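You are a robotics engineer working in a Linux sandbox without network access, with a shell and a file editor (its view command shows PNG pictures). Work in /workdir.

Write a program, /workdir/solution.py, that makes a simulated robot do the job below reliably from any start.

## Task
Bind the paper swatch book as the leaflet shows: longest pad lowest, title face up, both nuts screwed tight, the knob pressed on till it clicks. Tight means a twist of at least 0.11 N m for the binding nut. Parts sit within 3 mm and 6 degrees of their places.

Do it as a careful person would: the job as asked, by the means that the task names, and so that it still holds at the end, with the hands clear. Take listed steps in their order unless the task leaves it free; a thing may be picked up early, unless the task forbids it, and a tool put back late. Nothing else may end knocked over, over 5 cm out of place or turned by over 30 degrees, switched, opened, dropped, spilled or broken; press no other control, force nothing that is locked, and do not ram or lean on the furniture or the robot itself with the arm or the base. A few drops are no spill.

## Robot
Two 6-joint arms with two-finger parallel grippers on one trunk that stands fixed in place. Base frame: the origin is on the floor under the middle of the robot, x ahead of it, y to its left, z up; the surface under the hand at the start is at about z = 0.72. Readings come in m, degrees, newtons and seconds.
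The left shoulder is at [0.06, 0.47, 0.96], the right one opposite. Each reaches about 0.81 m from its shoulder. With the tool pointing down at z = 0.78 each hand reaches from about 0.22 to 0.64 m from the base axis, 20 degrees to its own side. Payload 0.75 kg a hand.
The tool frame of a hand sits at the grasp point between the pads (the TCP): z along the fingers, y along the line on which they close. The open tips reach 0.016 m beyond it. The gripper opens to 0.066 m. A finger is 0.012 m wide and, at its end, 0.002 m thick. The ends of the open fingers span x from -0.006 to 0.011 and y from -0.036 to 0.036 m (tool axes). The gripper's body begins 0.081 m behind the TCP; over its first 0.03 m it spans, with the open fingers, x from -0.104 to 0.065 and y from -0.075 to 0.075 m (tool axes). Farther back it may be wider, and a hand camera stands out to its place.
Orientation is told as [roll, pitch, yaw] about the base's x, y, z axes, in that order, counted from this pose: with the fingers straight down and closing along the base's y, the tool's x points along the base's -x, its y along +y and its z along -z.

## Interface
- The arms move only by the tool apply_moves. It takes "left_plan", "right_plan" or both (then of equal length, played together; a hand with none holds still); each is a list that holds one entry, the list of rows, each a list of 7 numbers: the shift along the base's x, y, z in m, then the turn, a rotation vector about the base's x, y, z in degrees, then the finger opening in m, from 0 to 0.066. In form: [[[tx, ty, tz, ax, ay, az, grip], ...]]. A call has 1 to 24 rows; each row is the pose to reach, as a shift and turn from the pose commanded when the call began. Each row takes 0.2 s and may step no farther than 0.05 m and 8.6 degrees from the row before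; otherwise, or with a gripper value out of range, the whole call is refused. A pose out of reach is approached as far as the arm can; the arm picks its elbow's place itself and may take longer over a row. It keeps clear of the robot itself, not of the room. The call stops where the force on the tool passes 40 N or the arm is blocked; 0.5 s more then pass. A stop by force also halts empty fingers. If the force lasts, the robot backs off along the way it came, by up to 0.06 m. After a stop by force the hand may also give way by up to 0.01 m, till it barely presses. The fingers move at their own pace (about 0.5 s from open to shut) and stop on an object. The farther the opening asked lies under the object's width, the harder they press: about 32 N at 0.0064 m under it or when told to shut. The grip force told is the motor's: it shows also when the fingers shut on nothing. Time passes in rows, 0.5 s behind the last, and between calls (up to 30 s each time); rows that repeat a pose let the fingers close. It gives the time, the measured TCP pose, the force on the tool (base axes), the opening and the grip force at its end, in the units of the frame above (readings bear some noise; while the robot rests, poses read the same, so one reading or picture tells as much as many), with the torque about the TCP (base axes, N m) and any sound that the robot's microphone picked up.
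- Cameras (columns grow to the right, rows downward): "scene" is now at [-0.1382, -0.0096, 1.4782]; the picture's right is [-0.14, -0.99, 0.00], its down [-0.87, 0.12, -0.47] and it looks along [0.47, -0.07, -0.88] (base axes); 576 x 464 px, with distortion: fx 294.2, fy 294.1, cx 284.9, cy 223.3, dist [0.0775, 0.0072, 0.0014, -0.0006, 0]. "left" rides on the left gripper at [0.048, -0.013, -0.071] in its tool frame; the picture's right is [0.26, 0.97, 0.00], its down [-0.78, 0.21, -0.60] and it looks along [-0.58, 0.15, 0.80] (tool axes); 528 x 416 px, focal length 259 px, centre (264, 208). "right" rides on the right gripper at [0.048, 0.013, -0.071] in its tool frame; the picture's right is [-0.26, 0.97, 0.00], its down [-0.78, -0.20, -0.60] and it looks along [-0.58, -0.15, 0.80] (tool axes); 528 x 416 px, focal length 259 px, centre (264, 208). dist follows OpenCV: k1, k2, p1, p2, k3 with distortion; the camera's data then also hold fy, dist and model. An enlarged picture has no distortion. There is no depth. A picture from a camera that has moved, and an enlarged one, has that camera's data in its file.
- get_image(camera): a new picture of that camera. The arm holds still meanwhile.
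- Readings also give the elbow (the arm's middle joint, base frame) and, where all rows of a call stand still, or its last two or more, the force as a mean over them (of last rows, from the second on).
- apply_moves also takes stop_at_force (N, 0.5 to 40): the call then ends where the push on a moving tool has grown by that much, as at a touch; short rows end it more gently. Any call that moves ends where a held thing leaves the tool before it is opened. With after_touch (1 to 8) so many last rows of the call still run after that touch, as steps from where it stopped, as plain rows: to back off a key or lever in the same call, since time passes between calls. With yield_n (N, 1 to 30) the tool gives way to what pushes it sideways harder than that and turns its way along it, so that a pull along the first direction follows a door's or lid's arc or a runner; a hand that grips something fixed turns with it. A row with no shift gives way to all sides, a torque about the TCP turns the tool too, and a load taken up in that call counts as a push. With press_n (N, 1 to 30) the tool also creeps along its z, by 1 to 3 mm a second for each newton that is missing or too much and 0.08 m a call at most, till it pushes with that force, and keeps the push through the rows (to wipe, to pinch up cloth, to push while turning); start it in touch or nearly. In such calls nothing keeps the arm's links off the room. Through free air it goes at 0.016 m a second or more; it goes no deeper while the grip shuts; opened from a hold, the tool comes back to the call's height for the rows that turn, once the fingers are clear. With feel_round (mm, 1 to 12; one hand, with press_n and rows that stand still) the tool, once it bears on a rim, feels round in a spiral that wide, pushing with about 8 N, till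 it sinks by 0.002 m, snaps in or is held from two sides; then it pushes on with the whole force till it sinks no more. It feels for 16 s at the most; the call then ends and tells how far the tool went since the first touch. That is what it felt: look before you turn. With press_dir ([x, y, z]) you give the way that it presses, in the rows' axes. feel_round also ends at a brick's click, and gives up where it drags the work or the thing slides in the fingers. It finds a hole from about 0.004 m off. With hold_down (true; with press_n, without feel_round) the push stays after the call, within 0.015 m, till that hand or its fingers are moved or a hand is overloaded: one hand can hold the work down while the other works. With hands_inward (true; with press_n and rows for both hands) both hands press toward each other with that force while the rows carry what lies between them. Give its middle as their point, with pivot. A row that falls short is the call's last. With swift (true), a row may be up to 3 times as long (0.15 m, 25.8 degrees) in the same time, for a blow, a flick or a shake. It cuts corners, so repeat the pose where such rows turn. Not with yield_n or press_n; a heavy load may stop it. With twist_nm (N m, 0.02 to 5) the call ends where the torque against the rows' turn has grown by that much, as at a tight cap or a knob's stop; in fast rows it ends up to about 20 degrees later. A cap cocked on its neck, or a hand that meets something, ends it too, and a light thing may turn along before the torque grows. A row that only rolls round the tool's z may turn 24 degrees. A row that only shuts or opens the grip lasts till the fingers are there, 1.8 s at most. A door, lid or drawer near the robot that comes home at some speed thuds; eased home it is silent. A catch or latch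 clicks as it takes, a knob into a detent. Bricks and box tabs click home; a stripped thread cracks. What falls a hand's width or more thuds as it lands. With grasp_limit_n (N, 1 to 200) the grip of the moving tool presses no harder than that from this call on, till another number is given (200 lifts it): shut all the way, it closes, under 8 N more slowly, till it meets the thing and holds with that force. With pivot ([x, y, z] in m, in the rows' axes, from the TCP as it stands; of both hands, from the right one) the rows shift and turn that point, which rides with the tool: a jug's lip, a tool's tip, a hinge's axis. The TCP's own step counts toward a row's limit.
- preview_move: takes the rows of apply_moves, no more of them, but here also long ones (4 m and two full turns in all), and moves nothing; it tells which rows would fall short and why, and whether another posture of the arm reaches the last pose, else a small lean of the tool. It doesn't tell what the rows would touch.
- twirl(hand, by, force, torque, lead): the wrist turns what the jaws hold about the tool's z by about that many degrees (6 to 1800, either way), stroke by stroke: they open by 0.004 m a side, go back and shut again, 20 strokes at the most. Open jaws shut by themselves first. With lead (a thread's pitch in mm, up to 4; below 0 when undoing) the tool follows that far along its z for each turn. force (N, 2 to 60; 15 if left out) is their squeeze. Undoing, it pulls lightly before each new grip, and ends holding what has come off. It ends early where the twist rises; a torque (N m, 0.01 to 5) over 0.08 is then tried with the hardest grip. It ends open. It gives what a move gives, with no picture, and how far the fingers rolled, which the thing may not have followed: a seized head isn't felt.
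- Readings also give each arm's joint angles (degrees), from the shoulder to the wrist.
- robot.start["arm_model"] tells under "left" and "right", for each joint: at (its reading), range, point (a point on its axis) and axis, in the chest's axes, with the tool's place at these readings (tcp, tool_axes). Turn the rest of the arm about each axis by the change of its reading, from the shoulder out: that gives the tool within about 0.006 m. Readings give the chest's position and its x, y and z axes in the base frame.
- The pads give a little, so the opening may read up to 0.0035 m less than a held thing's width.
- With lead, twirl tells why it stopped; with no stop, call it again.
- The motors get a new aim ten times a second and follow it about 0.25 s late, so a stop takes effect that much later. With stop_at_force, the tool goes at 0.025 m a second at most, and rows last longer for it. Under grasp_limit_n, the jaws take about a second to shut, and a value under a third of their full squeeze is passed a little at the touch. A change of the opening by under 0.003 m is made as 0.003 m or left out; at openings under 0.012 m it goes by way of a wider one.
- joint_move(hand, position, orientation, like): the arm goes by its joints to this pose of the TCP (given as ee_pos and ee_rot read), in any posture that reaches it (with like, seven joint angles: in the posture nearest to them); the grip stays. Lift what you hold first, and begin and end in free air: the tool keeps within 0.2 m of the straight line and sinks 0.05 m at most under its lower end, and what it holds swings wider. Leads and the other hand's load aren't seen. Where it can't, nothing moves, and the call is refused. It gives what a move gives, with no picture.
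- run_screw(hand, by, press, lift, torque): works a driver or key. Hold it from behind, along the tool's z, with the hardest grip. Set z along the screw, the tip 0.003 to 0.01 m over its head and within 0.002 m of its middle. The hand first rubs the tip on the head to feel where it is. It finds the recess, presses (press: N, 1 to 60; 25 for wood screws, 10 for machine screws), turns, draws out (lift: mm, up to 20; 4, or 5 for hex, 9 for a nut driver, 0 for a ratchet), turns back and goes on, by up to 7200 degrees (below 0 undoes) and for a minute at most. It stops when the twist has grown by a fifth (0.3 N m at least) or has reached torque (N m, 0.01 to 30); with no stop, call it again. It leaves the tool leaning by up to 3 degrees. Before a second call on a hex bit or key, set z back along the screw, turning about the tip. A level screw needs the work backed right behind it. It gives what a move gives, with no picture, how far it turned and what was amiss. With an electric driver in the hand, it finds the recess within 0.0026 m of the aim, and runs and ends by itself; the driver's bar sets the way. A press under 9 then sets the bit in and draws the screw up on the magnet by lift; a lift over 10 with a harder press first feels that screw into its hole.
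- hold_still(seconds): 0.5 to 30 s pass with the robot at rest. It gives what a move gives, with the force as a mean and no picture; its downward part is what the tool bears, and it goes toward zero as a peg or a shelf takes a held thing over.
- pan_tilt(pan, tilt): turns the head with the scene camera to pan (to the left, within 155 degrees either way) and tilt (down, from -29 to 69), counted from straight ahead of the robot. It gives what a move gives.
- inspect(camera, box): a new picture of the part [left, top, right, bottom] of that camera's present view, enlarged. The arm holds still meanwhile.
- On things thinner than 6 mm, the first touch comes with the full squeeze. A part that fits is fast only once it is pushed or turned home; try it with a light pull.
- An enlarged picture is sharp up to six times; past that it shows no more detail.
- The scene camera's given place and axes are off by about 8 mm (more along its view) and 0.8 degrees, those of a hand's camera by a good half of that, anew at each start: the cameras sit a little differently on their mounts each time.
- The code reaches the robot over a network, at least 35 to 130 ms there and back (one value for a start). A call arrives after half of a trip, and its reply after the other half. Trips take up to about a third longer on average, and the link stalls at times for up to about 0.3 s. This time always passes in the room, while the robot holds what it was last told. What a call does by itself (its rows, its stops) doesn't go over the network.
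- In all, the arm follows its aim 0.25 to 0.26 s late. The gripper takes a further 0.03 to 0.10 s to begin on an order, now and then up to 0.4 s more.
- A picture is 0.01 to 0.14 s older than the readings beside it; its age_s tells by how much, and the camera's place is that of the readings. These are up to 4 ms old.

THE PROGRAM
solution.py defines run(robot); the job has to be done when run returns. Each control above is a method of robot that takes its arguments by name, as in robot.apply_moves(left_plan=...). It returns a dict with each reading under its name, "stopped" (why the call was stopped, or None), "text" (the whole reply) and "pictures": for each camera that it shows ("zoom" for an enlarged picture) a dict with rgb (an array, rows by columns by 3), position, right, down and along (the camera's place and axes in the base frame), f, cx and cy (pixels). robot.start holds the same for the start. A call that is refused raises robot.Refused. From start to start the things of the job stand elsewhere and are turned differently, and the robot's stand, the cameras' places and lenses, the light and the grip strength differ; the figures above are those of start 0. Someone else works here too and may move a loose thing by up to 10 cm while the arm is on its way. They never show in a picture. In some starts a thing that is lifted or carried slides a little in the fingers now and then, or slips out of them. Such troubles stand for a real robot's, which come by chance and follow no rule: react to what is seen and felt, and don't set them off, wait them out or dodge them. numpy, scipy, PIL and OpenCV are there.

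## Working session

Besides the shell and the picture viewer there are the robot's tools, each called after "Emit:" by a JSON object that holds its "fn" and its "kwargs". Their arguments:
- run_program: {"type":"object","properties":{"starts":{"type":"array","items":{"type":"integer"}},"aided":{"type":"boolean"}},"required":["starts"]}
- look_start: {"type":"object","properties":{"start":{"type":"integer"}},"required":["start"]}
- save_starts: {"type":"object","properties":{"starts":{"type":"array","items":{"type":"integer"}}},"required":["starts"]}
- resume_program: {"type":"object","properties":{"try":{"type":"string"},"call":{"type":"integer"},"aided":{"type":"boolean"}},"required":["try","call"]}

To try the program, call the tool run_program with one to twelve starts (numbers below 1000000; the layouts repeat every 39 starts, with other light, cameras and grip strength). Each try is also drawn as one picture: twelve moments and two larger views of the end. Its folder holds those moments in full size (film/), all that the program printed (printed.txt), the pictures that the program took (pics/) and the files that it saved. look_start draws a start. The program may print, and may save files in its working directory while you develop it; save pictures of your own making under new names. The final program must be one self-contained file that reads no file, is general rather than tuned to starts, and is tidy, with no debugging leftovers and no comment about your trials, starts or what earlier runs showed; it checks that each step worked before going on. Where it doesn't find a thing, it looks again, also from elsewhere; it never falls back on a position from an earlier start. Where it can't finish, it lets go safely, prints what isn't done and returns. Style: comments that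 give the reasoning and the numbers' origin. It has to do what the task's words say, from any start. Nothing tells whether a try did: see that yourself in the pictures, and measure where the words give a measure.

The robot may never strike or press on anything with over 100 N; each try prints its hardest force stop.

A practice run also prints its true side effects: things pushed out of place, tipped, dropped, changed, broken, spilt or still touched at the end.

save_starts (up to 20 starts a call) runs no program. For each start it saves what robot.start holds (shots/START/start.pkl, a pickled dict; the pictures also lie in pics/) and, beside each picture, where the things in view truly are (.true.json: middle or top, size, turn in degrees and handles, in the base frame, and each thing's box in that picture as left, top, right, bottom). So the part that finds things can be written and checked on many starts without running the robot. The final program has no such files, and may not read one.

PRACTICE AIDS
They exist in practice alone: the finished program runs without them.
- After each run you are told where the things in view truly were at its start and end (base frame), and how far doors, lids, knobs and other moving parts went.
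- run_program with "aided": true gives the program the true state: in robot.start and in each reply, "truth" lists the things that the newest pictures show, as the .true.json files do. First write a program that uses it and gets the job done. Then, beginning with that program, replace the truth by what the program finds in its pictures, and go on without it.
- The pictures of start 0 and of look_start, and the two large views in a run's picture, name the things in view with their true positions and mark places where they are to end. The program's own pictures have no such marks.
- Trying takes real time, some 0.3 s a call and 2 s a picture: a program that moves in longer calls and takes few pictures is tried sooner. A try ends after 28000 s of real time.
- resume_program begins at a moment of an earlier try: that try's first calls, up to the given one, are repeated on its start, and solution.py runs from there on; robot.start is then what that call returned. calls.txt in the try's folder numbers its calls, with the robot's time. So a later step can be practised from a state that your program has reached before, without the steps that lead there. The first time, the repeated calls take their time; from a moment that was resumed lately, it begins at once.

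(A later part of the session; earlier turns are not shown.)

```bash
cd /workdir; cat src/d_survey.py src/e_kit.py src/f_plan.py
```

```text
# ------------------------------------------------------------------- calibrating, finding things

# What the task tells of the errors: degrees at the wrist, and 0.5 degrees in the camera's mount.
CALIBRATION_DOUBT = DEG * np.array([1, 0.8, 0.8, 2.5, 2.5, 2.5, 0.4, 0.4, 0.4])


def seat_camera(arm, views):
    """Find the camera's place on the hand from the fingers, which alone stay sharp in the views' mean."""
    mean = cv2.resize(np.uint8(np.mean([view.rgb for view in views], axis=(0, 3))), None, fx=3, fy=3)
    light = cv2.threshold(mean, 0, 1, cv2.THRESH_OTSU)[1]
    distance = cv2.distanceTransform(light, cv2.DIST_L2, 0) - cv2.distanceTransform(1 - light, cv2.DIST_L2, 0)
    half = views[0].opening / 2
    edge = [(x * TIP_HALF, half, 0) for x in np.linspace(-0.7, 0.7, 8)]
    for d in np.linspace(2 * MM, 14 * MM, 8):
        edge += [(TIP_HALF + 0.21 * d, half + 0.2 * MM + 0.39 * d, -d), (-TIP_HALF - 0.19 * d, half, -d)]
    points = TIPS + np.vstack([edge, np.multiply(edge, (1, -1, 1))])

    def residuals(shift):
        pixels = views[0].pixels(arm.seat.shifted(shift * MM).inv()(points))
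        return map_coordinates(distance, (3 * pixels - 0.5).T[::-1], order=1) / 3

    fits = [least_squares(residuals, start, loss="soft_l1") for start in itertools.product((-3.0, 3.0), repeat=3)]
    arm.seat = arm.seat.shifted(min(fits, key=lambda f: f.cost).x * MM)


def on_plane(view, pixels, z):
    camera = view.camera
    rays = np.c_[(pixels - view.centre) / view.f, np.ones(len(pixels))] @ camera.R.T
    return camera.p + rays * ((z - camera.p[2]) / rays[:, 2:])


def calibrate(arms, views):
    """Fit both arms' calibration so that all views agree on the sheets' holes; gives the board's height."""
    level = TABLE_Z + BOARD_THICK + RISER_TOP + SHEETS[0][2]
    doubt = np.r_[CALIBRATION_DOUBT, CALIBRATION_DOUBT, 5 * MM]

    def apply(x):
        arms[0].calibration, arms[1].calibration = x[:9].copy(), x[9:18].copy()
        return np.vstack([on_plane(view, pixels, level + x[18]) for view, pixels in sights]).reshape(-1, 2, 3)[..., :2]

    def residuals(x):
        holes = apply(x)
        apart = np.linalg.norm(holes[:, 0] - holes[:, 1], axis=1) - 2 * HOLE_Y
        scatter = holes - np.tensordot(same / same.sum(1, keepdims=True), holes, 1)
        return np.r_[scatter.ravel(), apart, 0.3 * MM * x / doubt] / MM

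    x = np.zeros(19)
    for radii in ((40 * MM, 20 * MM), (8 * MM, 3 * MM)):
        sights = [(view, view.project(np.array(sorted(pair, key=lambda hole: hole[1] + 0.3 * hole[0]))))
                  for view in views for pair in Plan([view], level + x[18]).hole_pairs(0.5)]
        if len(sights) < 20:
            raise Trouble("too few sheets in view to calibrate the cameras by")
        for radius in radii:
            middles = apply(x).mean(1)
            same = np.linalg.norm(middles[:, None] - middles, axis=2) < radius
            x = least_squares(residuals, x, loss="soft_l1", f_scale=radius / MM / 15, x_scale=doubt, max_nfev=20).x
        apply(x)
    return TABLE_Z + BOARD_THICK + x[18]



def refine_calibration(arms, views, sheets):
    """Fit the calibration, the sheets' places and their common height to all of their edges."""
    doubt = np.r_[CALIBRATION_DOUBT, CALIBRATION_DOUBT, np.ones(1 + 3 * len(sheets))]
    for search in MM * np.array([4, 3, 2, 2, 1.5, 1, 1, 0.7, 0.5, 0.5]):
        H = np.diag(1 / doubt ** 2)
        b = -H @ np.r_[arms[0].calibration, arms[1].calibration, np.zeros(len(doubt) - 18)]
        for view in views:
            own, camera, motions = 9 * arms.index(view.arm), view.camera, view.camera_slopes()
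            for i, sheet in enumerate(sheets):
                edges = view.edges(sheet.pose, sheet.outline, search)
                if len(edges[0]) < 10 or unit(camera.p - sheet.pose.p)[2] < 0.6:
                    continue
                miss, weight, slope = edge_terms(view, sheet.pose, *edges, search)
                world, J = sheet.pose(edges[0]), np.zeros((len(miss), len(doubt)))
                J[:, own:own + 9] = -np.c_[slope, np.cross(world - camera.p, slope)] @ motions
                J[:, 18] = slope[:, 2]
                J[:, 19 + 3 * i:22 + 3 * i] = np.c_[slope[:, :2], np.cross(world - sheet.pose.p, slope)[:, 2]]
                weight /= 20                     # neighbouring points of an edge err alike
                H, b = H + J.T * weight @ J, b - J.T * weight @ miss
        step = np.linalg.solve(H, b)
        for arm, change in zip(arms, step[:18].reshape(2, 9)):
            arm.calibration = arm.calibration + change
        for sheet, (x, y, yaw) in zip(sheets, step[19:].reshape(-1, 3)):
            sheet.pose = flat(*sheet.pose.p + (x, y, step[18]), sheet.pose.yaw + yaw)


# ------------------------------------------------------------------------------------- the kit

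class Part:
    """A loose part: a sheet if it has a length, else a round one."""

    def __init__(self, name, outline, height, length=0.0, radius=0.0):
        self.name, self.outline, self.height, self.length, self.radius = name, outline, height, length, radius
        self.width = WIDTH if length else 2 * radius
        self.pose, self.fitted = None, False
        self.middle = np.array([HEAD - length / 2 if length else 0, 0, 0])
        self.half = np.array([length, WIDTH if length else 0]) / 2
        reach = self.half + radius
        self.underside = self.middle + grid(np.linspace(-reach[0], reach[0], 3 + int(length / 0.012)),
                                            np.linspace(-reach[1], reach[1], 6 if length else 3), [0])
        self.corners = self.middle + grid((-reach[0], reach[0]), (-reach[1], reach[1]), (0, height))

    def solid(self):
        return self.pose @ Pose(self.middle + self.height * UP), *self.half, self.radius

    def riser(self):
        """The block that a sheet starts on; the short strip's lies crosswise."""
        half = (0.3 * self.length, RISER_HALF) if self.length > WIDTH else (RISER_HALF, 9 * MM)
        return self.pose @ Pose(self.middle), *half, 0

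    def looks_right(self, view, pose):
        """Outlines can mislead with small things: a nut has a dark bore, the knob is plain red-brown."""
        if self.length:
            return True
        rim, centre = (view.colour(pose(circle(0, 0, self.height, r)[0])) for r in (5.5 * MM, MM))
        bore = rim.sum() > 1.7 * centre.sum()
        return bore if self.outline is nut_outline else not bore and rim[0] > 1.08 * rim[1] > 1.08 * rim[2]


class Terrain:
    """The height of all that stands on the table, from solids (top's pose, half sizes, rounding)."""

    def __init__(self, solids):
        self.tops = np.array([solid[0].p for solid in solids])
        self.turns = np.exp(-1j * np.array([solid[0].yaw for solid in solids]))
        self.sizes = np.array([solid[1:] for solid in solids])

    def height(self, points, margin=0.0):
        """The highest top within `margin` of each point, seen from above."""
        local = ((points[..., None, :2] - self.tops[:, :2]) @ (1, 1j)) * self.turns
        gap = np.hypot(np.maximum(np.abs(local.real) - self.sizes[:, 0], 0),
                       np.maximum(np.abs(local.imag) - self.sizes[:, 1], 0)) - self.sizes[:, 2]
        return np.max(np.where(gap <= margin, self.tops[:, 2], 0), axis=-1)

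    def room(self, points, margin):
        """How far the points could sink before one of them touches; below 0 they must rise."""
        return np.min(points[..., 2] - self.height(points, margin), axis=-1)


class Kit:
    """Where everything lies, as last seen."""

    def __init__(self):
        self.sheets = [Part(name, sheet_outline(length, thick), thick, length) for name, length, thick in SHEETS]
        self.nuts = [Part(name + " nut", nut_outline, NUT[-1, 1], radius=NUT[0, 0]) for name in ("first", "second")]
        self.knob = Part("knob", knob_outline, KNOB_HEAD[-1, 1], radius=KNOB_HEAD[:, 0].max())
        self.cover, self.strip = self.sheets[-2:]
        self.parts = self.sheets + self.nuts + [self.knob]
        self.jig = self.book = None          # the back cover is loose in its jig
        self.risers = []

    def terrain(self, without=None, loose=True):
        jig, book = self.jig, self.book
        return Terrain(
            [(jig.raised(-BOARD_THICK), 2, 2, 0), (jig @ Pose((BOARD_X, 0, 0)), *BOARD_HALF, 0),
             (jig @ Pose((JIG_X, 0, JIG_TOP)), *JIG_HALF, 0), (book @ Pose((PIN_X, 0, PIN_TOP)), 0, 0, PIN_R),
             (book @ Pose((JIG_X, 0, BACK_TOP)), BACK_LENGTH / 2, WIDTH / 2, 0), (Pose((0, 0, STAND_Z)), STAND_X, 1, 0)]
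            + [(book @ Pose((0, y, POST_TOP)), 0, 0, POST_R) for y in (-HOLE_Y, HOLE_Y)] + self.risers
            + [part.solid() for part in self.parts if part.pose and part is not without and (loose or part.fitted)])

    def seat(self, part):
        """Where the part is to end, in the book's frame."""
        if part is self.knob:
            return Pose((PIN_X, 0, BACK_TOP))
        below = self.sheets[:self.sheets.index(part)] if part.length else self.sheets
        # The hand comes from the right, so the left nut goes first and is not in its way.
        y = 0 if part.length else HOLE_Y if part is self.nuts[0] else -HOLE_Y
        return Pose((0, y, BACK_TOP + sum(sheet.height for sheet in below)))

    def find_sheets(self, views, board):
        """The first sight of the sheets, which lie on their risers; tells whether all were found."""
        plan = Plan(views, board + RISER_TOP + self.sheets[0].height)
        for sheet in self.sheets:
            score, pose = (plan.sheets(sheet.length) + [(0, None)])[0]
            sheet.pose = pose.raised(-self.sheets[0].height) if score > 0.6 else None
        return [sheet for sheet in self.sheets if sheet.pose]

    def find_book(self, views):
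        """The jig is in line with the sheets on the kit's board; the posts tell which end is which."""
        sheets = [sheet for sheet in self.sheets if sheet.pose]
        board, yaw = sheets[0].pose.p[2] - RISER_TOP, np.median([sheet.pose.yaw for sheet in sheets])
        self.risers = [sheet.riser() for sheet in sheets]
        plan = Plan(views, board + JIG_TOP)
        points, ways = back_outline(np.array([JIG_X, 0, 1]))
        found = []
        for middle in plan.peaks(plan.match((points - (JIG_X, 0, 0)) @ rot_z(-yaw), ways @ rot_z(-yaw)), 0.2)[:3]:
            for turn in (0, np.pi):
                pose = flat(*middle[:2], board, yaw + turn) @ Pose((-JIG_X, 0, 0))
                pose = fit(views, pose, back_outline, doubt_of(4 * MM, 0, 2 * DEG))
                found.append((support(views, pose, back_outline)[0] + support(views, pose, posts_outline(POST_TOP))[0], pose))
        score, pose = max(found, key=first, default=(0, None))
        self.jig = self.book = pose if score > 0.7 else None

    def find(self, parts, views, around=None):
        """Look for these parts: on table and board, or on anything `around` a point. Those not seen lose their pose."""
        for part in parts:
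            part.pose = None
        terrain, plans = self.terrain(), {}
        area, grounds = WORKSPACE, terrain.tops[:2, 2]
        if around is not None:
            area = around[:2] + [[-0.16], [0.16]]
            heights = terrain.height(grid(*np.linspace(*area, 33).T, [0]))
            grounds = np.unique(np.round(heights / (3 * MM))) * 3 * MM
        for part in parts:
            found = []
            for ground in grounds:
                level = ground + min(part.height, NUT[-1, 1])
                plan = plans[level] = plans.get(level) or Plan(views, level, area)
                poses = ([pose for _, pose in plan.sheets(part.length)[:3]] if part.length
                         else [Pose(p) for p in plan.rings(part.radius, 0.25)[:8]])
                for pose in poses:
                    under = terrain.height(pose(part.underside if part.length else part.middle)).max()
                    if abs(under - ground) < 3.5 * MM and not self.taken(pose):
                        found.append(self.judge(part, flat(*pose.p[:2], under, pose.yaw), views))
            score, pose = max(found, key=first, default=(0, None))
            part.pose = pose if score > 0.65 else None

    def taken(self, pose):
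        return any(part.pose and np.linalg.norm((part.pose.p - pose.p)[:2]) < 8 * MM for part in self.parts)

    @staticmethod
    def judge(part, pose, views):
        """The part's outline fitted to its best views from this pose on, and its support there."""
        views = [view for view in views if support([view], pose, part.outline)[1] > 0.7]
        views = sorted(views, key=lambda view: np.linalg.norm(view.camera.p - pose.p))[:3]
        if not views:
            return 0, pose
        pose = fit(views, pose, part.outline, doubt_of(4 * MM, 0.5 * MM, 4 * DEG * bool(part.length)))
        each = [(view, fit([view], pose, part.outline, doubt_of(MM, 0), MM)) for view in views]
        return np.median([support([view], own, part.outline)[0] * part.looks_right(view, own)
                          for view, own in each]), pose


# ------------------------------------------------------------------------------------ planning

# The underside of the gripper's body in the tool's frame, from side views: rail, camera and rear block.
BODY = MM * np.vstack([grid((-22, 0, 22), np.linspace(-75, 75, 9), [-70]), grid((42, 62), (-20, 0, 20), [-64]),
                       grid((-45, -65, -85, -104), (-22, 0, 22), [-85]), grid([-118], (-22, 0, 22), [-104])])
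HOVER = 30 * MM                          # over a grip: clear of the highest loose part
OVERLAP = 2.5 * MM                       # of the fingertips beyond a sheet's underside, where there is room
LEANS = DEG * np.array([0, 10, 15, 20, 25, 30, 35, 40, -10])

# `pose` is the part's, turned to suit if it is round; `hold` is the tool in the part's frame.
Grip = namedtuple("Grip", "cost arm pose hold opening")


def finger_cloud(opening):
    return np.vstack([finger_points(opening, side, MM * np.array([0, 4, 8, 13, 20, 30, 45, 60])) for side in (-1, 1)])


def hold_of(x, heading, lean, lowest, middle):
    """The tool with its lowest corner at height `lowest`, and the fingers' middle over x at height `middle`."""
    z = lowest + TIP_HALF * abs(np.sin(lean))
    return hand_pose((x + np.cos(heading) * (middle - z) * np.tan(lean), 0, z), heading, lean)


def lowest_of(tool):
    return tool(finger_points(0, 1, [0]))[:, 2].min()


class Planner:
    """Chooses how a part is held, and where it is laid down on the way if one grip won't do."""

    def __init__(self, kit, arms, part):
        self.kit, self.arms, self.part, self.terrain = kit, arms, part, kit.terrain(without=part)
        self.turns = [0] if part.length else np.arange(-180, 180, 15) * DEG
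        # Wide open leaves most room for error; less has to do beside a neighbour.
        self.openings = (OPEN, WIDTH + 8 * MM) if part.length else (part.width + 14 * MM, part.width + 7 * MM)
        self.clouds = {opening: finger_cloud(opening) for opening in (*self.openings, part.width)}
        # The leaflet stands behind the kit, so the gripper's body goes little farther than the parts.
        self.farthest = max(kit.jig((0.18, 0, 0))[0], part.pose.p[0] + 25 * MM)

    def holds(self, final):
        """Holds with their costs. Threading wants a hold by the holes, ferrying one at the middle."""
        part = self.part
        if not part.length:
            # The knob's head is pinched close to the fingertips: higher up they squeeze it out.
            lowest, middle = (6.5 * MM, KNOB_HEAD[2, 1]) if part is self.kit.knob else (3.5 * MM, 9 * MM)
            return [((lean / DEG - 10) ** 2 / 600, hold_of(0, 0, lean, lowest, middle)) for lean in LEANS]
        best = max(-5 * MM, part.middle[0]) if final else part.middle[0]
        places = [x for x in best + MM * np.array([0, -15] if final else [0, 22, -22, 44, -44])
                  if abs(x - part.middle[0]) < part.length / 2 - 10 * MM]
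        # A sheet that lies flat leaves the fingertips only its thickness to hold on to. The cover's seat is
        # just under the posts' shoulder, so there the fingertips must not keep it as high.
        overlap = MM if final and part is self.kit.cover else OVERLAP
        return [((lean / DEG - 17) ** 2 / 400 + abs(x - best) / (15 * MM if final else 60 * MM)
                 + (final and heading > 0) + (lowest == 0), hold_of(x, heading, lean, lowest, part.height / 2))
                for x in places for heading in (0, np.pi) for lean in LEANS for lowest in (-overlap, 0)]

    def strain(self, arm, tool, opening):
        """The cost of having the tool here; infinite if it has no room."""
        fingers, body = tool(self.clouds[opening]), tool(BODY)
        if (min(self.terrain.room(points, 3.5 * MM) for points in (fingers, tool(self.clouds[self.part.width]))) < -0.6 * MM
                or self.terrain.room(body, 14 * MM) < 10 * MM or body[:, 0].max() > self.farthest):
            return np.inf
        tight = self.terrain.room(fingers, 8 * MM) < -0.6 * MM
        stretch = max(0, np.linalg.norm(arm.chain.wrist(tool)) - 0.54) / 0.04
        return stretch ** 2 + tight + 0.5 * (opening != self.openings[0]) + (arm.joints_for(tool)[4] < 20 * DEG)

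    def grip(self, arm, pose, hold):
        """The best way for this arm to hold the part like this at this pose."""
        best = Grip(np.inf, arm, pose, hold, OPEN)
        for turned in (pose @ Pose(R=rot_z(turn)) for turn in self.turns):
            tool = turned @ hold
            if arm.reaches(tool) and arm.reaches(tool.raised(HOVER)):
                best = min(best, *(Grip(self.strain(arm, tool, opening), arm, turned, hold, opening)
                                   for opening in self.openings), key=first)
        return best

    def legs(self, pose, final):
        """The grips that work at this pose, each with its whole cost, cheapest first."""
        legs = [(cost, self.grip(arm, pose, hold)) for cost, hold in self.holds(final) for arm in self.arms]
        return sorted([(cost + grip.cost, grip) for cost, grip in legs if grip.cost < np.inf], key=first)

    def best_leg(self, legs, pose, bound=np.inf):
        """Of these the cheapest that also works at `pose`: its cost, the grip there and its own."""
        best = (bound, None, None)
        for cost, own in legs:
            if cost >= best[0]:
                break
            grip = self.grip(own.arm, pose, own.hold)
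            best = min(best, (cost + grip.cost, grip, own), key=first)
        return best

    def spots(self):
        """Poses in which the part lies safely on the board, a riser or the book; the more central ones first."""
        part, fixed, found = self.part, self.kit.terrain(loose=False), []
        step = 10 * MM if part.length else 24 * MM
        middles = self.kit.jig((BOARD_X, 0, 0) + grid(*(np.arange(-half, half, step) for half in BOARD_HALF), [0]))
        middles[:, 2] = fixed.height(middles)
        bearing = fixed.height(middles[:, None] + circle(0, 0, 0, 14 * MM, 8)[0]).min(1) > middles[:, 2] - MM
        highest = self.kit.jig.p[2] + (POST_TOP if part.length else MM)
        middles = middles[bearing & (middles[:, 2] > self.kit.jig.p[2] - MM) & (middles[:, 2] < highest)]
        for yaw in self.kit.jig.yaw + np.arange(-135, 181, 45) * DEG if part.length else [0]:
            free = self.terrain.room(middles[:, None] + (part.underside - part.middle) @ rot_z(-yaw), 9 * MM) > -MM
            found += [flat(*middle, yaw) @ Pose(-part.middle) for middle in middles[free]]
        return sorted(found, key=lambda spot: abs(spot(part.middle)[1]))

    def plan(self):
        """The grip to take the part with, the grip that it is let go in, and whether that is at its seat."""
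        part, seat = self.part, self.kit.book @ self.kit.seat(self.part)
        lasts = self.legs(seat.raised(OVERLAP + MM), True)
        cost, take, give = self.best_leg(lasts, part.pose)
        # A second grip is one more chance to go wrong: only a very awkward direct way is worse.
        if cost > 5:
            _, ferry, spot = self.relay(self.legs(part.pose, False), lasts, cost - 3)
            if ferry:
                return ferry, spot, False
        if not take:
            raise Trouble("no way found to bring the %s to its place" % part.name)
        return take, give, True

    def aside(self, arm):
        """A grip in which the arm can lay down what it holds, as near by as may be."""
        for spot in sorted(self.spots(), key=lambda spot: np.linalg.norm(spot.p - arm.tool.p)):
            grip = self.grip(arm, spot.raised(OVERLAP), arm.held.inv())
            if grip.cost < 1:
                return grip._replace(pose=grip.pose.raised(-OVERLAP))
        raise Trouble("no free spot to lay the %s on" % self.part.name)

    def strokes(self):
        """The arm, the hold and the turns about the post for the best stroke on a nut, clockwise.

        A far post is reached only by a leaning tool, and then the whole wrist has to swing round
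        it. With the camera toward the shoulder, the last joint stays in the middle of its range.
        """
        seat, found = self.kit.book @ self.kit.seat(self.part), []
        for arm, lean in itertools.product(self.arms, LEANS):
            hold = hold_of(0, 0, -lean, 4 * MM, 9 * MM)
            middle = np.arctan2(*(arm.chain.shoulder - seat.p)[1::-1]) - seat.yaw

            def free(turn):
                tool = seat @ Pose(R=rot_z(turn)) @ hold
                return (arm.reaches(tool) and arm.reaches(tool.raised(HOVER)) and np.linalg.norm(arm.chain.wrist(tool)) < 0.58
                        and self.terrain.room(tool(self.clouds[self.openings[1]]), 1.5 * MM) > 2 * MM)

            for usable, turns in itertools.groupby(middle + np.linspace(90, -90, 25) * DEG, free):
                turns = list(turns)
                found += [(turns[0] - turns[-1] - abs(lean), arm, hold, turns)] * usable
        if not found:
            raise Trouble("no way found to turn the %s" % self.part.name)
        return max(found, key=first)[1:]

    def relay(self, firsts, lasts, bound):
        """The best spot that one of the `firsts` can lay the part on, and one of the `lasts` take it from."""
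        best = (bound, None, None)
        for spot in self.spots() if firsts else []:
            turned = abs(np.angle(np.exp(1j * (spot.yaw - self.kit.jig.yaw)))) / 3 * bool(self.part.length)
            onward, again, _ = self.best_leg(lasts, spot, best[0] - turned - firsts[0][0])
            if again:
                # It is let go from just above, so that the fingertips stay off the ground.
                cost, give, take = self.best_leg(firsts, spot.raised(OVERLAP), best[0] - turned - onward)
                if give:
                    best = (cost + onward + turned, take, give._replace(pose=give.pose.raised(-OVERLAP)))
        return best
```

```bash
cd /workdir; cat src/g_job.py src/z_dev.py
```

```text
# ------------------------------------------------------------------------------------- the job

# Fingertips' x, y, z, heading outward and lean for each hand's survey, on the left. The views overlap
# and differ in height, roll and lean, so that each joint's offset shows in them.
SURVEY = [(0.34, 0.30, 0.90, 180, 0), (0.36, 0.28, 0.88, 80, 0), (0.37, 0.08, 0.91, -5, 18), (0.42, 0.20, 0.82, 0, 10),
          (0.48, 0.10, 0.90, -12, 30), (0.58, 0.20, 0.89, -8, 32), (0.47, 0.24, 0.92, 0, 28), (0.56, 0.36, 0.90, 30, 28),
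          (0.45, 0.38, 0.91, 50, 25), (0.33, 0.38, 0.91, 40, 18)]
# Sideways offsets for the successive tries at getting a hole over a post's tip or shoulder.
PECKS = 0.7 * MM * np.array([(0, 0), (0, 0), (-1, 0), (0, 0), (0, -1), (0, 1), (1, 0), (-1, -1), (-1, 1), (1, -1), (1, 1), (0, 0)])
PARK = (0.27, 0.41, 0.95, 15, 8)


def on_own_side(arm, x, y, z, heading, lean):
    return hand_pose((x, y * arm.side, z), heading * arm.side * DEG, lean * DEG)


class Job:
    def __init__(self, robot):
        self.robot, self.kit = robot, Kit()
        self.arms = [Arm(robot, name) for name in ("left", "right")]
        self.active = None

    # ---- moving about

    def use(self, arm):
        """One hand works at a time; the other waits out of its way and out of its pictures."""
        if self.active not in (None, arm):
            self.travel(self.active, on_own_side(self.active, *PARK))
        self.active = arm

    def travel(self, arm, goal):
        """Rise, move over by the joints' shortest way, and sink: as low as is safe, in case the load falls."""
        terrain = self.kit.terrain(without=arm.part)
        points = np.vstack([finger_cloud(arm.reading("grip_width")), BODY] + ([arm.held(arm.part.underside)] if arm.part else []))
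        start, end = arm.q, arm.joints_for(goal)
        n = 1 + int(max(np.linalg.norm(goal.p - arm.tool.p) / (25 * MM), np.abs(end - start).max() / (6 * DEG)))
        tools = [arm.tool_at(start + (end - start) * i / n) for i in range(n + 1)]
        heights = maximum_filter([max(tool.p[2] - terrain.room(tool(points), 14 * MM) + 14 * MM, z)
                                  for tool, z in zip(tools, np.linspace(arm.tool.p[2], goal.p[2], n + 1))], 5)
        path = [tool.raised(z - tool.p[2]) for tool, z in zip(tools, heights)]
        if arm.adrift:
            arm.straight(path[0])
            arm.go(path[0])
        # The arm trails its rows and would cut the corners, so it pauses at both.
        self.check(arm, arm.follow([path[0]] * 2 + path + [path[-1], goal]))

    @staticmethod
    def check(arm, reply):
        if arm.part and arm.reading("grip_width") < arm.part.width - 5 * MM:
            part, arm.part = arm.part, None
            part.pose = arm.tool @ arm.held
            raise Lost("the %s is no longer between the fingers" % part.name)
        if reply["stopped"]:
            raise Trouble("the %s arm was stopped: %s" % (arm.name, reply["stopped"]))

    # ---- looking

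    def survey(self):
        views = []
        for arm in self.arms:
            arm.go(on_own_side(arm, *PARK))
        for arm in self.arms:
            for pose in SURVEY:
                arm.go(on_own_side(arm, *pose))
                views.append(arm.look())
            arm.go(on_own_side(arm, *PARK))
            seat_camera(arm, views[-len(SURVEY):])
        sheets = self.kit.find_sheets(views, calibrate(self.arms, views))
        refine_calibration(self.arms, views, sheets)
        self.kit.find_book(views)
        if not self.kit.book:
            raise Trouble("the back cover was not found")
        self.kit.find(self.kit.nuts + [self.kit.knob], views)

    def look_around(self, point):
        """A view of this point by whichever hand can take one, or None."""
        for lean, turn, back, arm in itertools.product((25, 10, 38), (25, -25, 60, -60), (0.04, 0.1), self.arms):
            heading = np.arctan2(*(point - arm.chain.shoulder)[1::-1]) + turn * DEG
            tool = hand_pose((*point[:2], TABLE_Z + 0.13) - rot_z(heading) @ (back, 0, 0), heading, lean * DEG)
            if arm.reaches(tool) and tool(BODY)[:, 0].max() < self.kit.jig((0.2, 0, 0))[0]:
                self.use(arm)
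                self.travel(arm, tool)
                return arm.look()

    def search(self, part, around):
        """Find a part anew: near where it was, from more and more sides, then all over the table."""
        views = []
        for offset in [] if around is None else [(0, 0), (0.03, 0.08), (0.03, -0.08), (-0.08, 0), (0.08, 0)]:
            views += filter(None, [self.look_around(around + (*offset, 0))])
            self.kit.find([part], views, around)
            if part.pose:
                return
        for y in np.linspace(-0.54, 0.42, 9):
            views = list(filter(None, (self.look_around(np.array([x, y, 0])) for x in (0.3, 0.42, 0.54, 0.64))))
            self.kit.find([part], views)
            if part.pose:
                return
        raise Trouble("the %s was not found" % part.name)

    def confirm(self, arm, part, reach):
        """Measure a lying part from close by; it may have been moved."""
        view = arm.look()
        doubt = doubt_of(reach, 0.7 * MM, 3 * DEG * bool(part.length), 2 * DEG * (part.pose.tilt > DEG))
        pose = fit([view], part.pose, part.outline, doubt, reach)
        share, in_view = support([view], pose, part.outline)
        note("confirm", part, pose, share, in_view)
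        if share < 0.55:
            raise Lost("the %s is not where it was seen" % part.name)
        part.pose = pose

    def measure_held(self, arm, views):
        """Where the part sits in the fingers. They fix it sideways, but it may slide and swing between them."""
        part, found = arm.part, []
        doubt = np.array([3 * MM, 0.7 * MM, 1.5 * MM, DEG, 4 * DEG, DEG if part.length else 0])
        for swing, slide in itertools.product((0, -8, 8, -18, 18), (0, -5, 5)):
            pose = arm.tool @ arm.held @ Pose((slide * MM, 0, 0), rot_y(swing * DEG))
            pose = fit(views, pose, part.outline, doubt)
            found.append((support(views, pose, part.outline)[0], pose))
            if found[-1][0] > 0.75:
                break
        share, pose = max(found, key=first)
        note("held", part, pose, share, (arm.tool @ arm.held).inv() @ pose)
        if share < 0.5:
            raise Trouble("the %s is not seen in the fingers" % part.name)
        arm.held = arm.tool.inv() @ pose

    def measure_book(self, view, part):
        """Locate the posts or the pin that this part goes on: the back cover shifts in its jig."""
        kit = self.kit
        sides = () if part is kit.knob else (-1,) if part is kit.nuts[1] else (-1, 1)
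        outline = posts_outline(POST_TOP - kit.seat(part).p[2], sides) if sides else pin_outline
        # Only two posts tell the turn and, by their spacing, the distance.
        both = len(sides) == 2
        poses = [kit.book @ flat(0, 0, z * MM, yaw * DEG) for z, yaw in grid((-1.5, 0, 1.5), (-0.7, 0, 0.7)) if both or z == yaw == 0]
        book = scan(view, poses, outline, square(4 * MM, 0.25 * MM))
        book = fit([view], book, outline, doubt_of(MM, MM * both, 0.5 * DEG * both), 0.6 * MM)
        share, in_view = support([view], book, outline)
        note("book", part, book, share, in_view)
        if share < 0.6 or in_view < 0.5:
            raise Trouble("the place for the %s is not seen" % part.name)
        kit.book = book

    # ---- taking and setting down

    def take(self, part, grip):
        arm, part.pose = grip.arm, grip.pose
        self.use(arm)
        arm.fingers(grip.opening)
        self.travel(arm, (part.pose @ grip.hold).raised(HOVER))
        self.confirm(arm, part, 5 * MM)
        arm.settle((part.pose @ grip.hold).raised(part.height + 7 * MM - lowest_of(grip.hold)), 1.3 * MM)
        self.confirm(arm, part, 3 * MM)
        tool = part.pose @ grip.hold
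        if abs(lowest_of(grip.hold)) < 0.1 * MM:
            arm.touch_down(tool)
        elif abs(arm.straight(tool)) > 1.2 * MM:
            arm.straight(tool)
        self.confirm(arm, part, 3 * MM)
        # Gently first, so that the part is centred and not squeezed out.
        arm.fingers(0, 8)
        width = arm.fingers(0)
        note("grip", part, width, (arm.tool @ grip.hold.inv()).inv() @ part.pose)
        if abs(width - part.width + MM) > 2 * MM:
            raise Lost("the fingers closed to %.1f mm on the %s" % (width / MM, part.name))
        off = (grip.hold @ arm.tool.inv() @ part.pose).p
        arm.part, arm.held = part, grip.hold.inv() @ Pose((off[0], 0, off[2]))

    def let_go(self, arm, opening):
        """Open the fingers and draw them straight up."""
        arm.part.pose, arm.part = arm.tool @ arm.held, None
        arm.fingers(opening)
        arm.straight(arm.tool.raised(HOVER), True)

    def lay_down(self, arm, grip):
        part = arm.part
        self.travel(arm, grip.pose.raised(20 * MM) @ arm.held.inv())
        self.measure_held(arm, [arm.look()])
        tool = grip.pose @ arm.held.inv()
        arm.settle(tool.raised(8 * MM), 1.3 * MM)
        ground = self.kit.terrain(without=part).room(tool(finger_cloud(part.width)), 3 * MM)
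        arm.straight(tool.raised(max(0.5 * MM - ground, 0 if part.length else -MM)))
        self.let_go(arm, grip.opening)
        part.pose = grip.pose

    # ---- fitting

    def thread(self, arm, grip):
        """Bring the held part's holes over their posts or pin, and slide it down as far as it goes by itself."""
        part, kit = arm.part, self.kit
        seat = Pose(kit.seat(part).p, kit.book.R.T @ grip.pose.R)
        top = (PIN_TOP if part is kit.knob else POST_TOP) - seat.p[2]

        def tool_for(height, x=0.0, y=0.0):
            return kit.book @ seat @ Pose((x, y, height)) @ arm.held.inv()

        def place():
            return ((kit.book @ seat).inv() @ arm.tool @ arm.held).p

        def line_up(move):
            # Just short of the posts, one picture shows both: the camera's errors drop out.
            back = (HEAD if part.length else part.radius) + 12 * MM
            move(tool_for(top + 8 * MM, -back))
            self.check(arm, arm.reply)
            close = arm.look((kit.book @ seat)((-back / 2, 0, top)), 3 if part is kit.knob else 2.2)
            self.measure_held(arm, [close, arm.look()] if part.length > 30 * MM else [close])
            close.hide((arm.tool @ arm.held)(part.corners))
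            self.measure_book(close, part)
            arm.straight(tool_for(top + 11 * MM), True)

        # The chamfers catch a hole from 1.4 mm off. A miss shows as the hand staying up; then it tries anew.
        for attempt, offset in enumerate(PECKS):
            if attempt % 3 == 0:
                line_up(arm.straight if attempt else lambda tool: self.travel(arm, tool))
            arm.settle(tool_for(top + 4 * MM, *offset), 0.9 * MM)
            hover = place()
            arm.straight(tool_for(top - 6 * MM, *offset))
            note("entered", part, (hover - top * UP) / MM, (place() - top * UP) / MM, arm.reading("ft_force"))
            self.check(arm, arm.reply)
            if place()[2] < top - (2.5 * MM if part.length else 1.4 * MM):
                break
            arm.straight(tool_for(top + 11 * MM))
        else:
            raise Trouble("the %s does not go on" % part.name)
        if not part.length:
            return
        # The fingertips end on the sheet below. Where the sheet catches sooner, it is raised and tried again.
        lowest, offsets = max(-lowest_of(arm.held.inv()), 0), iter(PECKS)
        offset = next(offsets)
        while place()[2] > lowest + 1.5 * MM:
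            before = place()[2]
            arm.straight(tool_for(max(before - 8 * MM, lowest - 2 * MM), *offset))
            self.check(arm, arm.reply)
            if place()[2] > max(before - 2 * MM, lowest + 1.5 * MM):
                note("caught", part, (place() - top * UP) / MM, lowest - top, arm.reading("ft_force"))
                offset = next(offsets, None)
                if offset is None:
                    break
                arm.straight(tool_for(before + 4 * MM, *offset))
        note("down", part, place() / MM, lowest, arm.reading("ft_force"))

    def check_seated(self, arm, part):
        """A sheet must lie flat on the one below, and not hang by its holes from the posts' shoulder."""
        view, seat = arm.look(), self.kit.book @ self.kit.seat(part)
        outline = top_outline(part.length, part.height)
        pose = fit([view], seat, outline, doubt_of(MM, 2 * MM, 1.5 * DEG, 2 * DEG), 2 * MM)
        share = support([view], pose, outline)[0]
        pitch = rotvec(seat.R.T @ pose.R)[1]
        note("seated", part, share, seat.inv() @ pose)
        if share < 0.5:
            raise Lost("the %s is not seen in its place" % part.name)
        if part is not self.kit.strip and pitch < -2.4 * DEG:
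            part.pose = pose
            raise Trouble("the %s hangs on the posts" % part.name)

    def screw(self, part):
        """Run a nut down its post stroke by stroke, and on till the fingers slip round it."""
        kit = self.kit
        arm, hold, turns = Planner(kit, self.arms, part).strokes()
        opening, views = part.width + 7 * MM, []

        def tools(turns, height):
            return [kit.book @ kit.seat(part) @ Pose((0, 0, height), rot_z(turn)) @ hold for turn in turns]

        # The nut is located from two sides, by the hand that turns it and in the postures that it turns it in.
        self.use(arm)
        arm.fingers(part.width + 20 * MM)
        expected = (kit.book @ kit.seat(part)).raised(6.5 * MM)
        for tool in tools((turns[:13][-1], turns[0]), 26 * MM):
            self.travel(arm, tool)
            views.append(arm.look(expected.p, 2.5))
        pose = fit(views, scan(views[1], [expected], nut_outline, square(6 * MM, 0.5 * MM)), nut_outline, doubt_of(2 * MM, 2 * MM))
        share = support(views, pose, nut_outline)[0]
        note("nut", arm.name, share, expected.inv() @ pose, len(turns), np.arcsin(hold.R[2, 0]) / DEG)
        if share < 0.45:
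            raise Lost("the %s is not seen on its post" % part.name)
        kit.book = kit.book.shifted((pose.p - expected.p) * (1, 1, 0))

        # The torque reading holds the joints' friction, which three strokes through the air tell.
        twists = []
        for _ in range(3):
            arm.follow(tools(turns, 26 * MM))
            twists.append(arm.reading("ft_torque")[2])
            arm.follow(tools(turns[::-1], 26 * MM))
        arm.fingers(opening)
        arm.settle(tools(turns, 20 * MM)[0], 1.3 * MM)
        arm.straight(tools(turns, MM)[0])
        # The nut has six turns to go. The full grip slips at about 0.006 N m for each newton, which is
        # tight and yet spares the thread.
        for _ in range(int(10 * 2 * np.pi / (turns[0] - turns[-1]))):
            if abs(arm.fingers(0) - part.width + MM) > 2 * MM:
                raise Lost("the fingers miss the %s on its post" % part.name)
            self.check(arm, arm.follow(tools(turns, 0)))
            twists.append(arm.reading("ft_torque")[2])
            last = np.array(twists[-3:]) - np.median(twists[:max(3, len(twists) - 3)])
            note("stroke", last[-1], arm.miss(tools(turns, 0)[-1]) / MM, arm.reading("finger_force"))
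            arm.fingers(opening)
            if last.min() > TIGHT / 2 and last.mean() > TIGHT:
                print("%s: tight, at %.2f N m" % (part.name, last.mean()))
                return
            self.check(arm, arm.follow(tools(turns[::-1], MM)))
        raise Trouble("the %s does not get tight" % part.name)

    def press_home(self, part):
        """Push the knob on with the fingertips, harder and harder till it clicks."""
        planner = Planner(self.kit, self.arms, part)
        part.pose = self.kit.book @ self.kit.seat(part).raised(1.5 * MM)      # it rests that high before the click
        grip = min((planner.grip(arm, part.pose, hand_pose((0, 0, part.height), 0, 0)) for arm in self.arms), key=first)
        arm, part.pose = grip.arm, grip.pose
        self.use(arm)
        arm.fingers(part.width + 14 * MM)
        self.travel(arm, (part.pose @ grip.hold).raised(15 * MM))
        self.confirm(arm, part, 5 * MM)
        arm.fingers(6 * MM)                                  # a little apart, they keep it upright
        arm.settle((part.pose @ grip.hold).raised(4 * MM), 0.9 * MM)
        arm.straight((part.pose @ grip.hold).raised(-MM))
        pushes = arm.push(range(4, 40, 4))                   # the robot stops at 40 N
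        while not self.clicked() and not arm.adrift and next(pushes, None):
            note("push", arm.miss(part.pose @ grip.hold) / MM, arm.reading("ft_force"))
        arm.straight(arm.tool.raised(HOVER))
        if not self.clicked():
            raise Trouble("the knob did not click")

    def clicked(self):
        return any(word in arm.heard for arm in self.arms for word in ("snap", "click"))

    def mount(self, part):
        """Bring one part to its seat and make it fast, going on from what is seen whenever a step fails."""
        around, set_on = None, False
        for _ in range(10):
            try:
                if not part.pose:
                    self.search(part, around)
                if not set_on:
                    take, give, last = Planner(self.kit, self.arms, part).plan()
                    note("plan", part, take, give)
                    self.take(part, take)
                    if not last:
                        self.lay_down(take.arm, give)
                        continue
                    take.arm.heard = ""
                    self.thread(take.arm, give)
                    self.let_go(take.arm, min(give.opening, WIDTH + 9 * MM))
                    set_on = not part.length
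                if part.length:
                    self.check_seated(take.arm, part)
                elif part is self.kit.knob:
                    self.press_home(part)
                else:
                    self.screw(part)
                part.pose, part.fitted = self.kit.book @ self.kit.seat(part), True
                note("fitted", part)
                return
            except Trouble as trouble:
                print("%s; trying again" % trouble)
                self.free_hand(part)
                if isinstance(trouble, Lost):
                    around, part.pose, set_on = part.pose.p, None, False
        raise Trouble("the %s could not be fitted" % part.name)

    def free_hand(self, part):
        """Lay down what the working hand holds, and open it."""
        arm = self.active
        if arm and arm.part:
            self.lay_down(arm, Planner(self.kit, self.arms, part).aside(arm))
        elif arm:
            arm.fingers(OPEN if part.length else part.width + 7 * MM)

    def run(self):
        try:
            self.survey()
            for part in self.kit.parts:
                self.mount(part)
        except Trouble as trouble:
            print("Stopped: %s." % trouble)
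        self.use(None)
        left = [part.name for part in self.kit.parts if not part.fitted]
        print("Not fitted: %s." % ", ".join(left) if left else "The swatch book is bound.")


def run(robot):
    Job(robot).run()


import pickle, traceback, os, time, copy
np.set_printoptions(precision=1, suppress=True, linewidth=220)
NOTES = open('notes.txt', 'w'); _print = print
def print(*a, file=None, **k):
    if file is None: _print(*a, **k); a = ('>>', LOG.n if 'LOG' in globals() else '') + a
    _print(*a, file=NOTES, flush=True)
class Logger:
    def __init__(s, robot, start=None):
        s.r = robot; s.start = start or robot.start; s.Refused = robot.Refused; s.log = [dict(fn='start', reply=s.start)]; s.truth = {}; s.base = 0; s.notes = []
    def __getattr__(s, fn):
        def call(**k):
            try: r = getattr(s.r, fn)(**k)
            except s.Refused as e:
                s.log.append(dict(fn=fn, k=k, reply={}, refused=str(e))); raise
            s.log.append(dict(fn=fn, k=k, reply=r))
            if r.get('stopped'): print(s.n, 'STOPPED', r['stopped'][8:70], file=NOTES if 'torque grew' in r['stopped'] else None)
            if r.get('heard'): print(s.n, 'HEARD', r['heard'])
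            return r
        return call
    @property
    def n(s): return s.base + len(s.log) - 1
    def save(s):
        for e in s.log:
            r = e['reply'] = dict(e['reply'])
            r['pictures'] = {n: dict(p, rgb=cv2.imencode('.jpg', p['rgb'][..., ::-1], [1, 97])[1]) for n, p in r.get('pictures', {}).items() if n != 'scene'}
        s.log[0]['jpg'] = True; s.log[0]['notes'] = s.notes; s.log[0]['base'] = s.base
        pickle.dump(s.log, open('log.pkl', 'wb'))
def fmt(x):
    if isinstance(x, Pose): return '[%.1f %.1f %.1f|%.1f %.1f %.1f]' % (*x.p / MM, *(rotvec(x.R) / DEG))
    if isinstance(x, Part): return x.name[:6]
    if isinstance(x, Grip):
        return '%s(%.0f,%.0f,%.0f y%.0f|x%.0f h%.0f l%.0f lo%.1f o%.0f c%.1f)' % (x.arm.name[0], *x.pose.p * 1e3, x.pose.yaw / DEG, x.hold(TIPS)[0] * 1e3, x.hold.yaw / DEG, np.arcsin(x.hold.R[2, 0]) / DEG, lowest_of(x.hold) / MM, x.opening * 1e3, x.cost)
    if isinstance(x, (float, np.floating)): return '%.2f' % x if abs(x) > .07 else '%.1fmm' % (x / MM)
    return str(x).replace('  ', ' ')
def note(*a):
    a = list(a)
    for i, x in enumerate(a):
        if isinstance(x, Arm):
            a[i] = 'F%s T%s' % (np.array(x.reading('ft_force')), x.reading('ft_torque')); a[i + 1] = 'miss%s' % ((x.tool(TIPS) - a[i + 1](TIPS)) / MM)
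    print(LOG.n, *map(fmt, a), file=NOTES, flush=True)
    if 'LOUD' in globals(): _print(LOG.n, *map(fmt, a))
    if 'JOB' in globals(): LOG.notes.append((LOG.n, a[0], state(JOB)))
def pk(p): return None if p is None else (p.p, p.R)
def up(p): return None if p is None else Pose(*p)
def state(j):
    k = j.kit
    return copy.deepcopy(dict(arms=[dict(calibration=a.calibration, seat=pk(a.seat), lag=a.lag, command=a.command, opening=a.opening, held=pk(a.held), part=k.parts.index(a.part) if a.part else None) for a in j.arms],
        parts=[(pk(p.pose), p.fitted) for p in k.parts], jig=pk(k.jig), book=pk(k.book), risers=[(pk(r[0]), *r[1:]) for r in k.risers], active=j.arms.index(j.active) if j.active else None))
def restore(j, s):
    k = j.kit
    for a, d in zip(j.arms, s['arms']):
        a.calibration, a.seat, a.lag, a.command, a.opening, a.held = d['calibration'], up(d['seat']), d['lag'], d['command'], d['opening'], up(d['held'])
        a.adrift = False; a.part = None if d['part'] is None else k.parts[d['part']]
    for p, (pose, f) in zip(k.parts, s['parts']): p.pose, p.fitted = up(pose), f
    k.jig, k.book, k.risers = up(s['jig']), up(s['book']), [(up(r[0]), *r[1:]) for r in s['risers']]
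    j.active = None if s['active'] is None else j.arms[s['active']]
_init = Job.__init__
def _i2(s, robot):
    global JOB
    _init(s, robot); JOB = s
Job.__init__ = _i2
_run = run
def run(robot):
    global LOG
    t0 = time.process_time()
    if 'RESUME' in globals():
        L = pickle.load(open('/workdir/runs/%s/log.pkl' % RESUME[0], 'rb')); st = L[0]['reply']
        for p in st['pictures'].values(): p['rgb'] = cv2.imdecode(p['rgb'], 1)[..., ::-1]
        LOG = Logger(robot, st); LOG.base = RESUME[1]; j = Job(LOG); restore(j, [s for n, _, s in L[0]['notes'] if n == RESUME[1]][-1])
        rep = [e['reply'] for e in L[:RESUME[1] - L[0]['base'] + 1] if 'left_ee_pos' in e['reply']][-1]
        for a in j.arms: a.take_readings(rep)
        body = lambda: resumed(j)
    else:
        LOG = Logger(robot); body = lambda: _run(LOG)
    try: body()
    except Exception: print(traceback.format_exc()[-900:])
    finally: LOG.save(); print('cpu', round(time.process_time() - t0))
```

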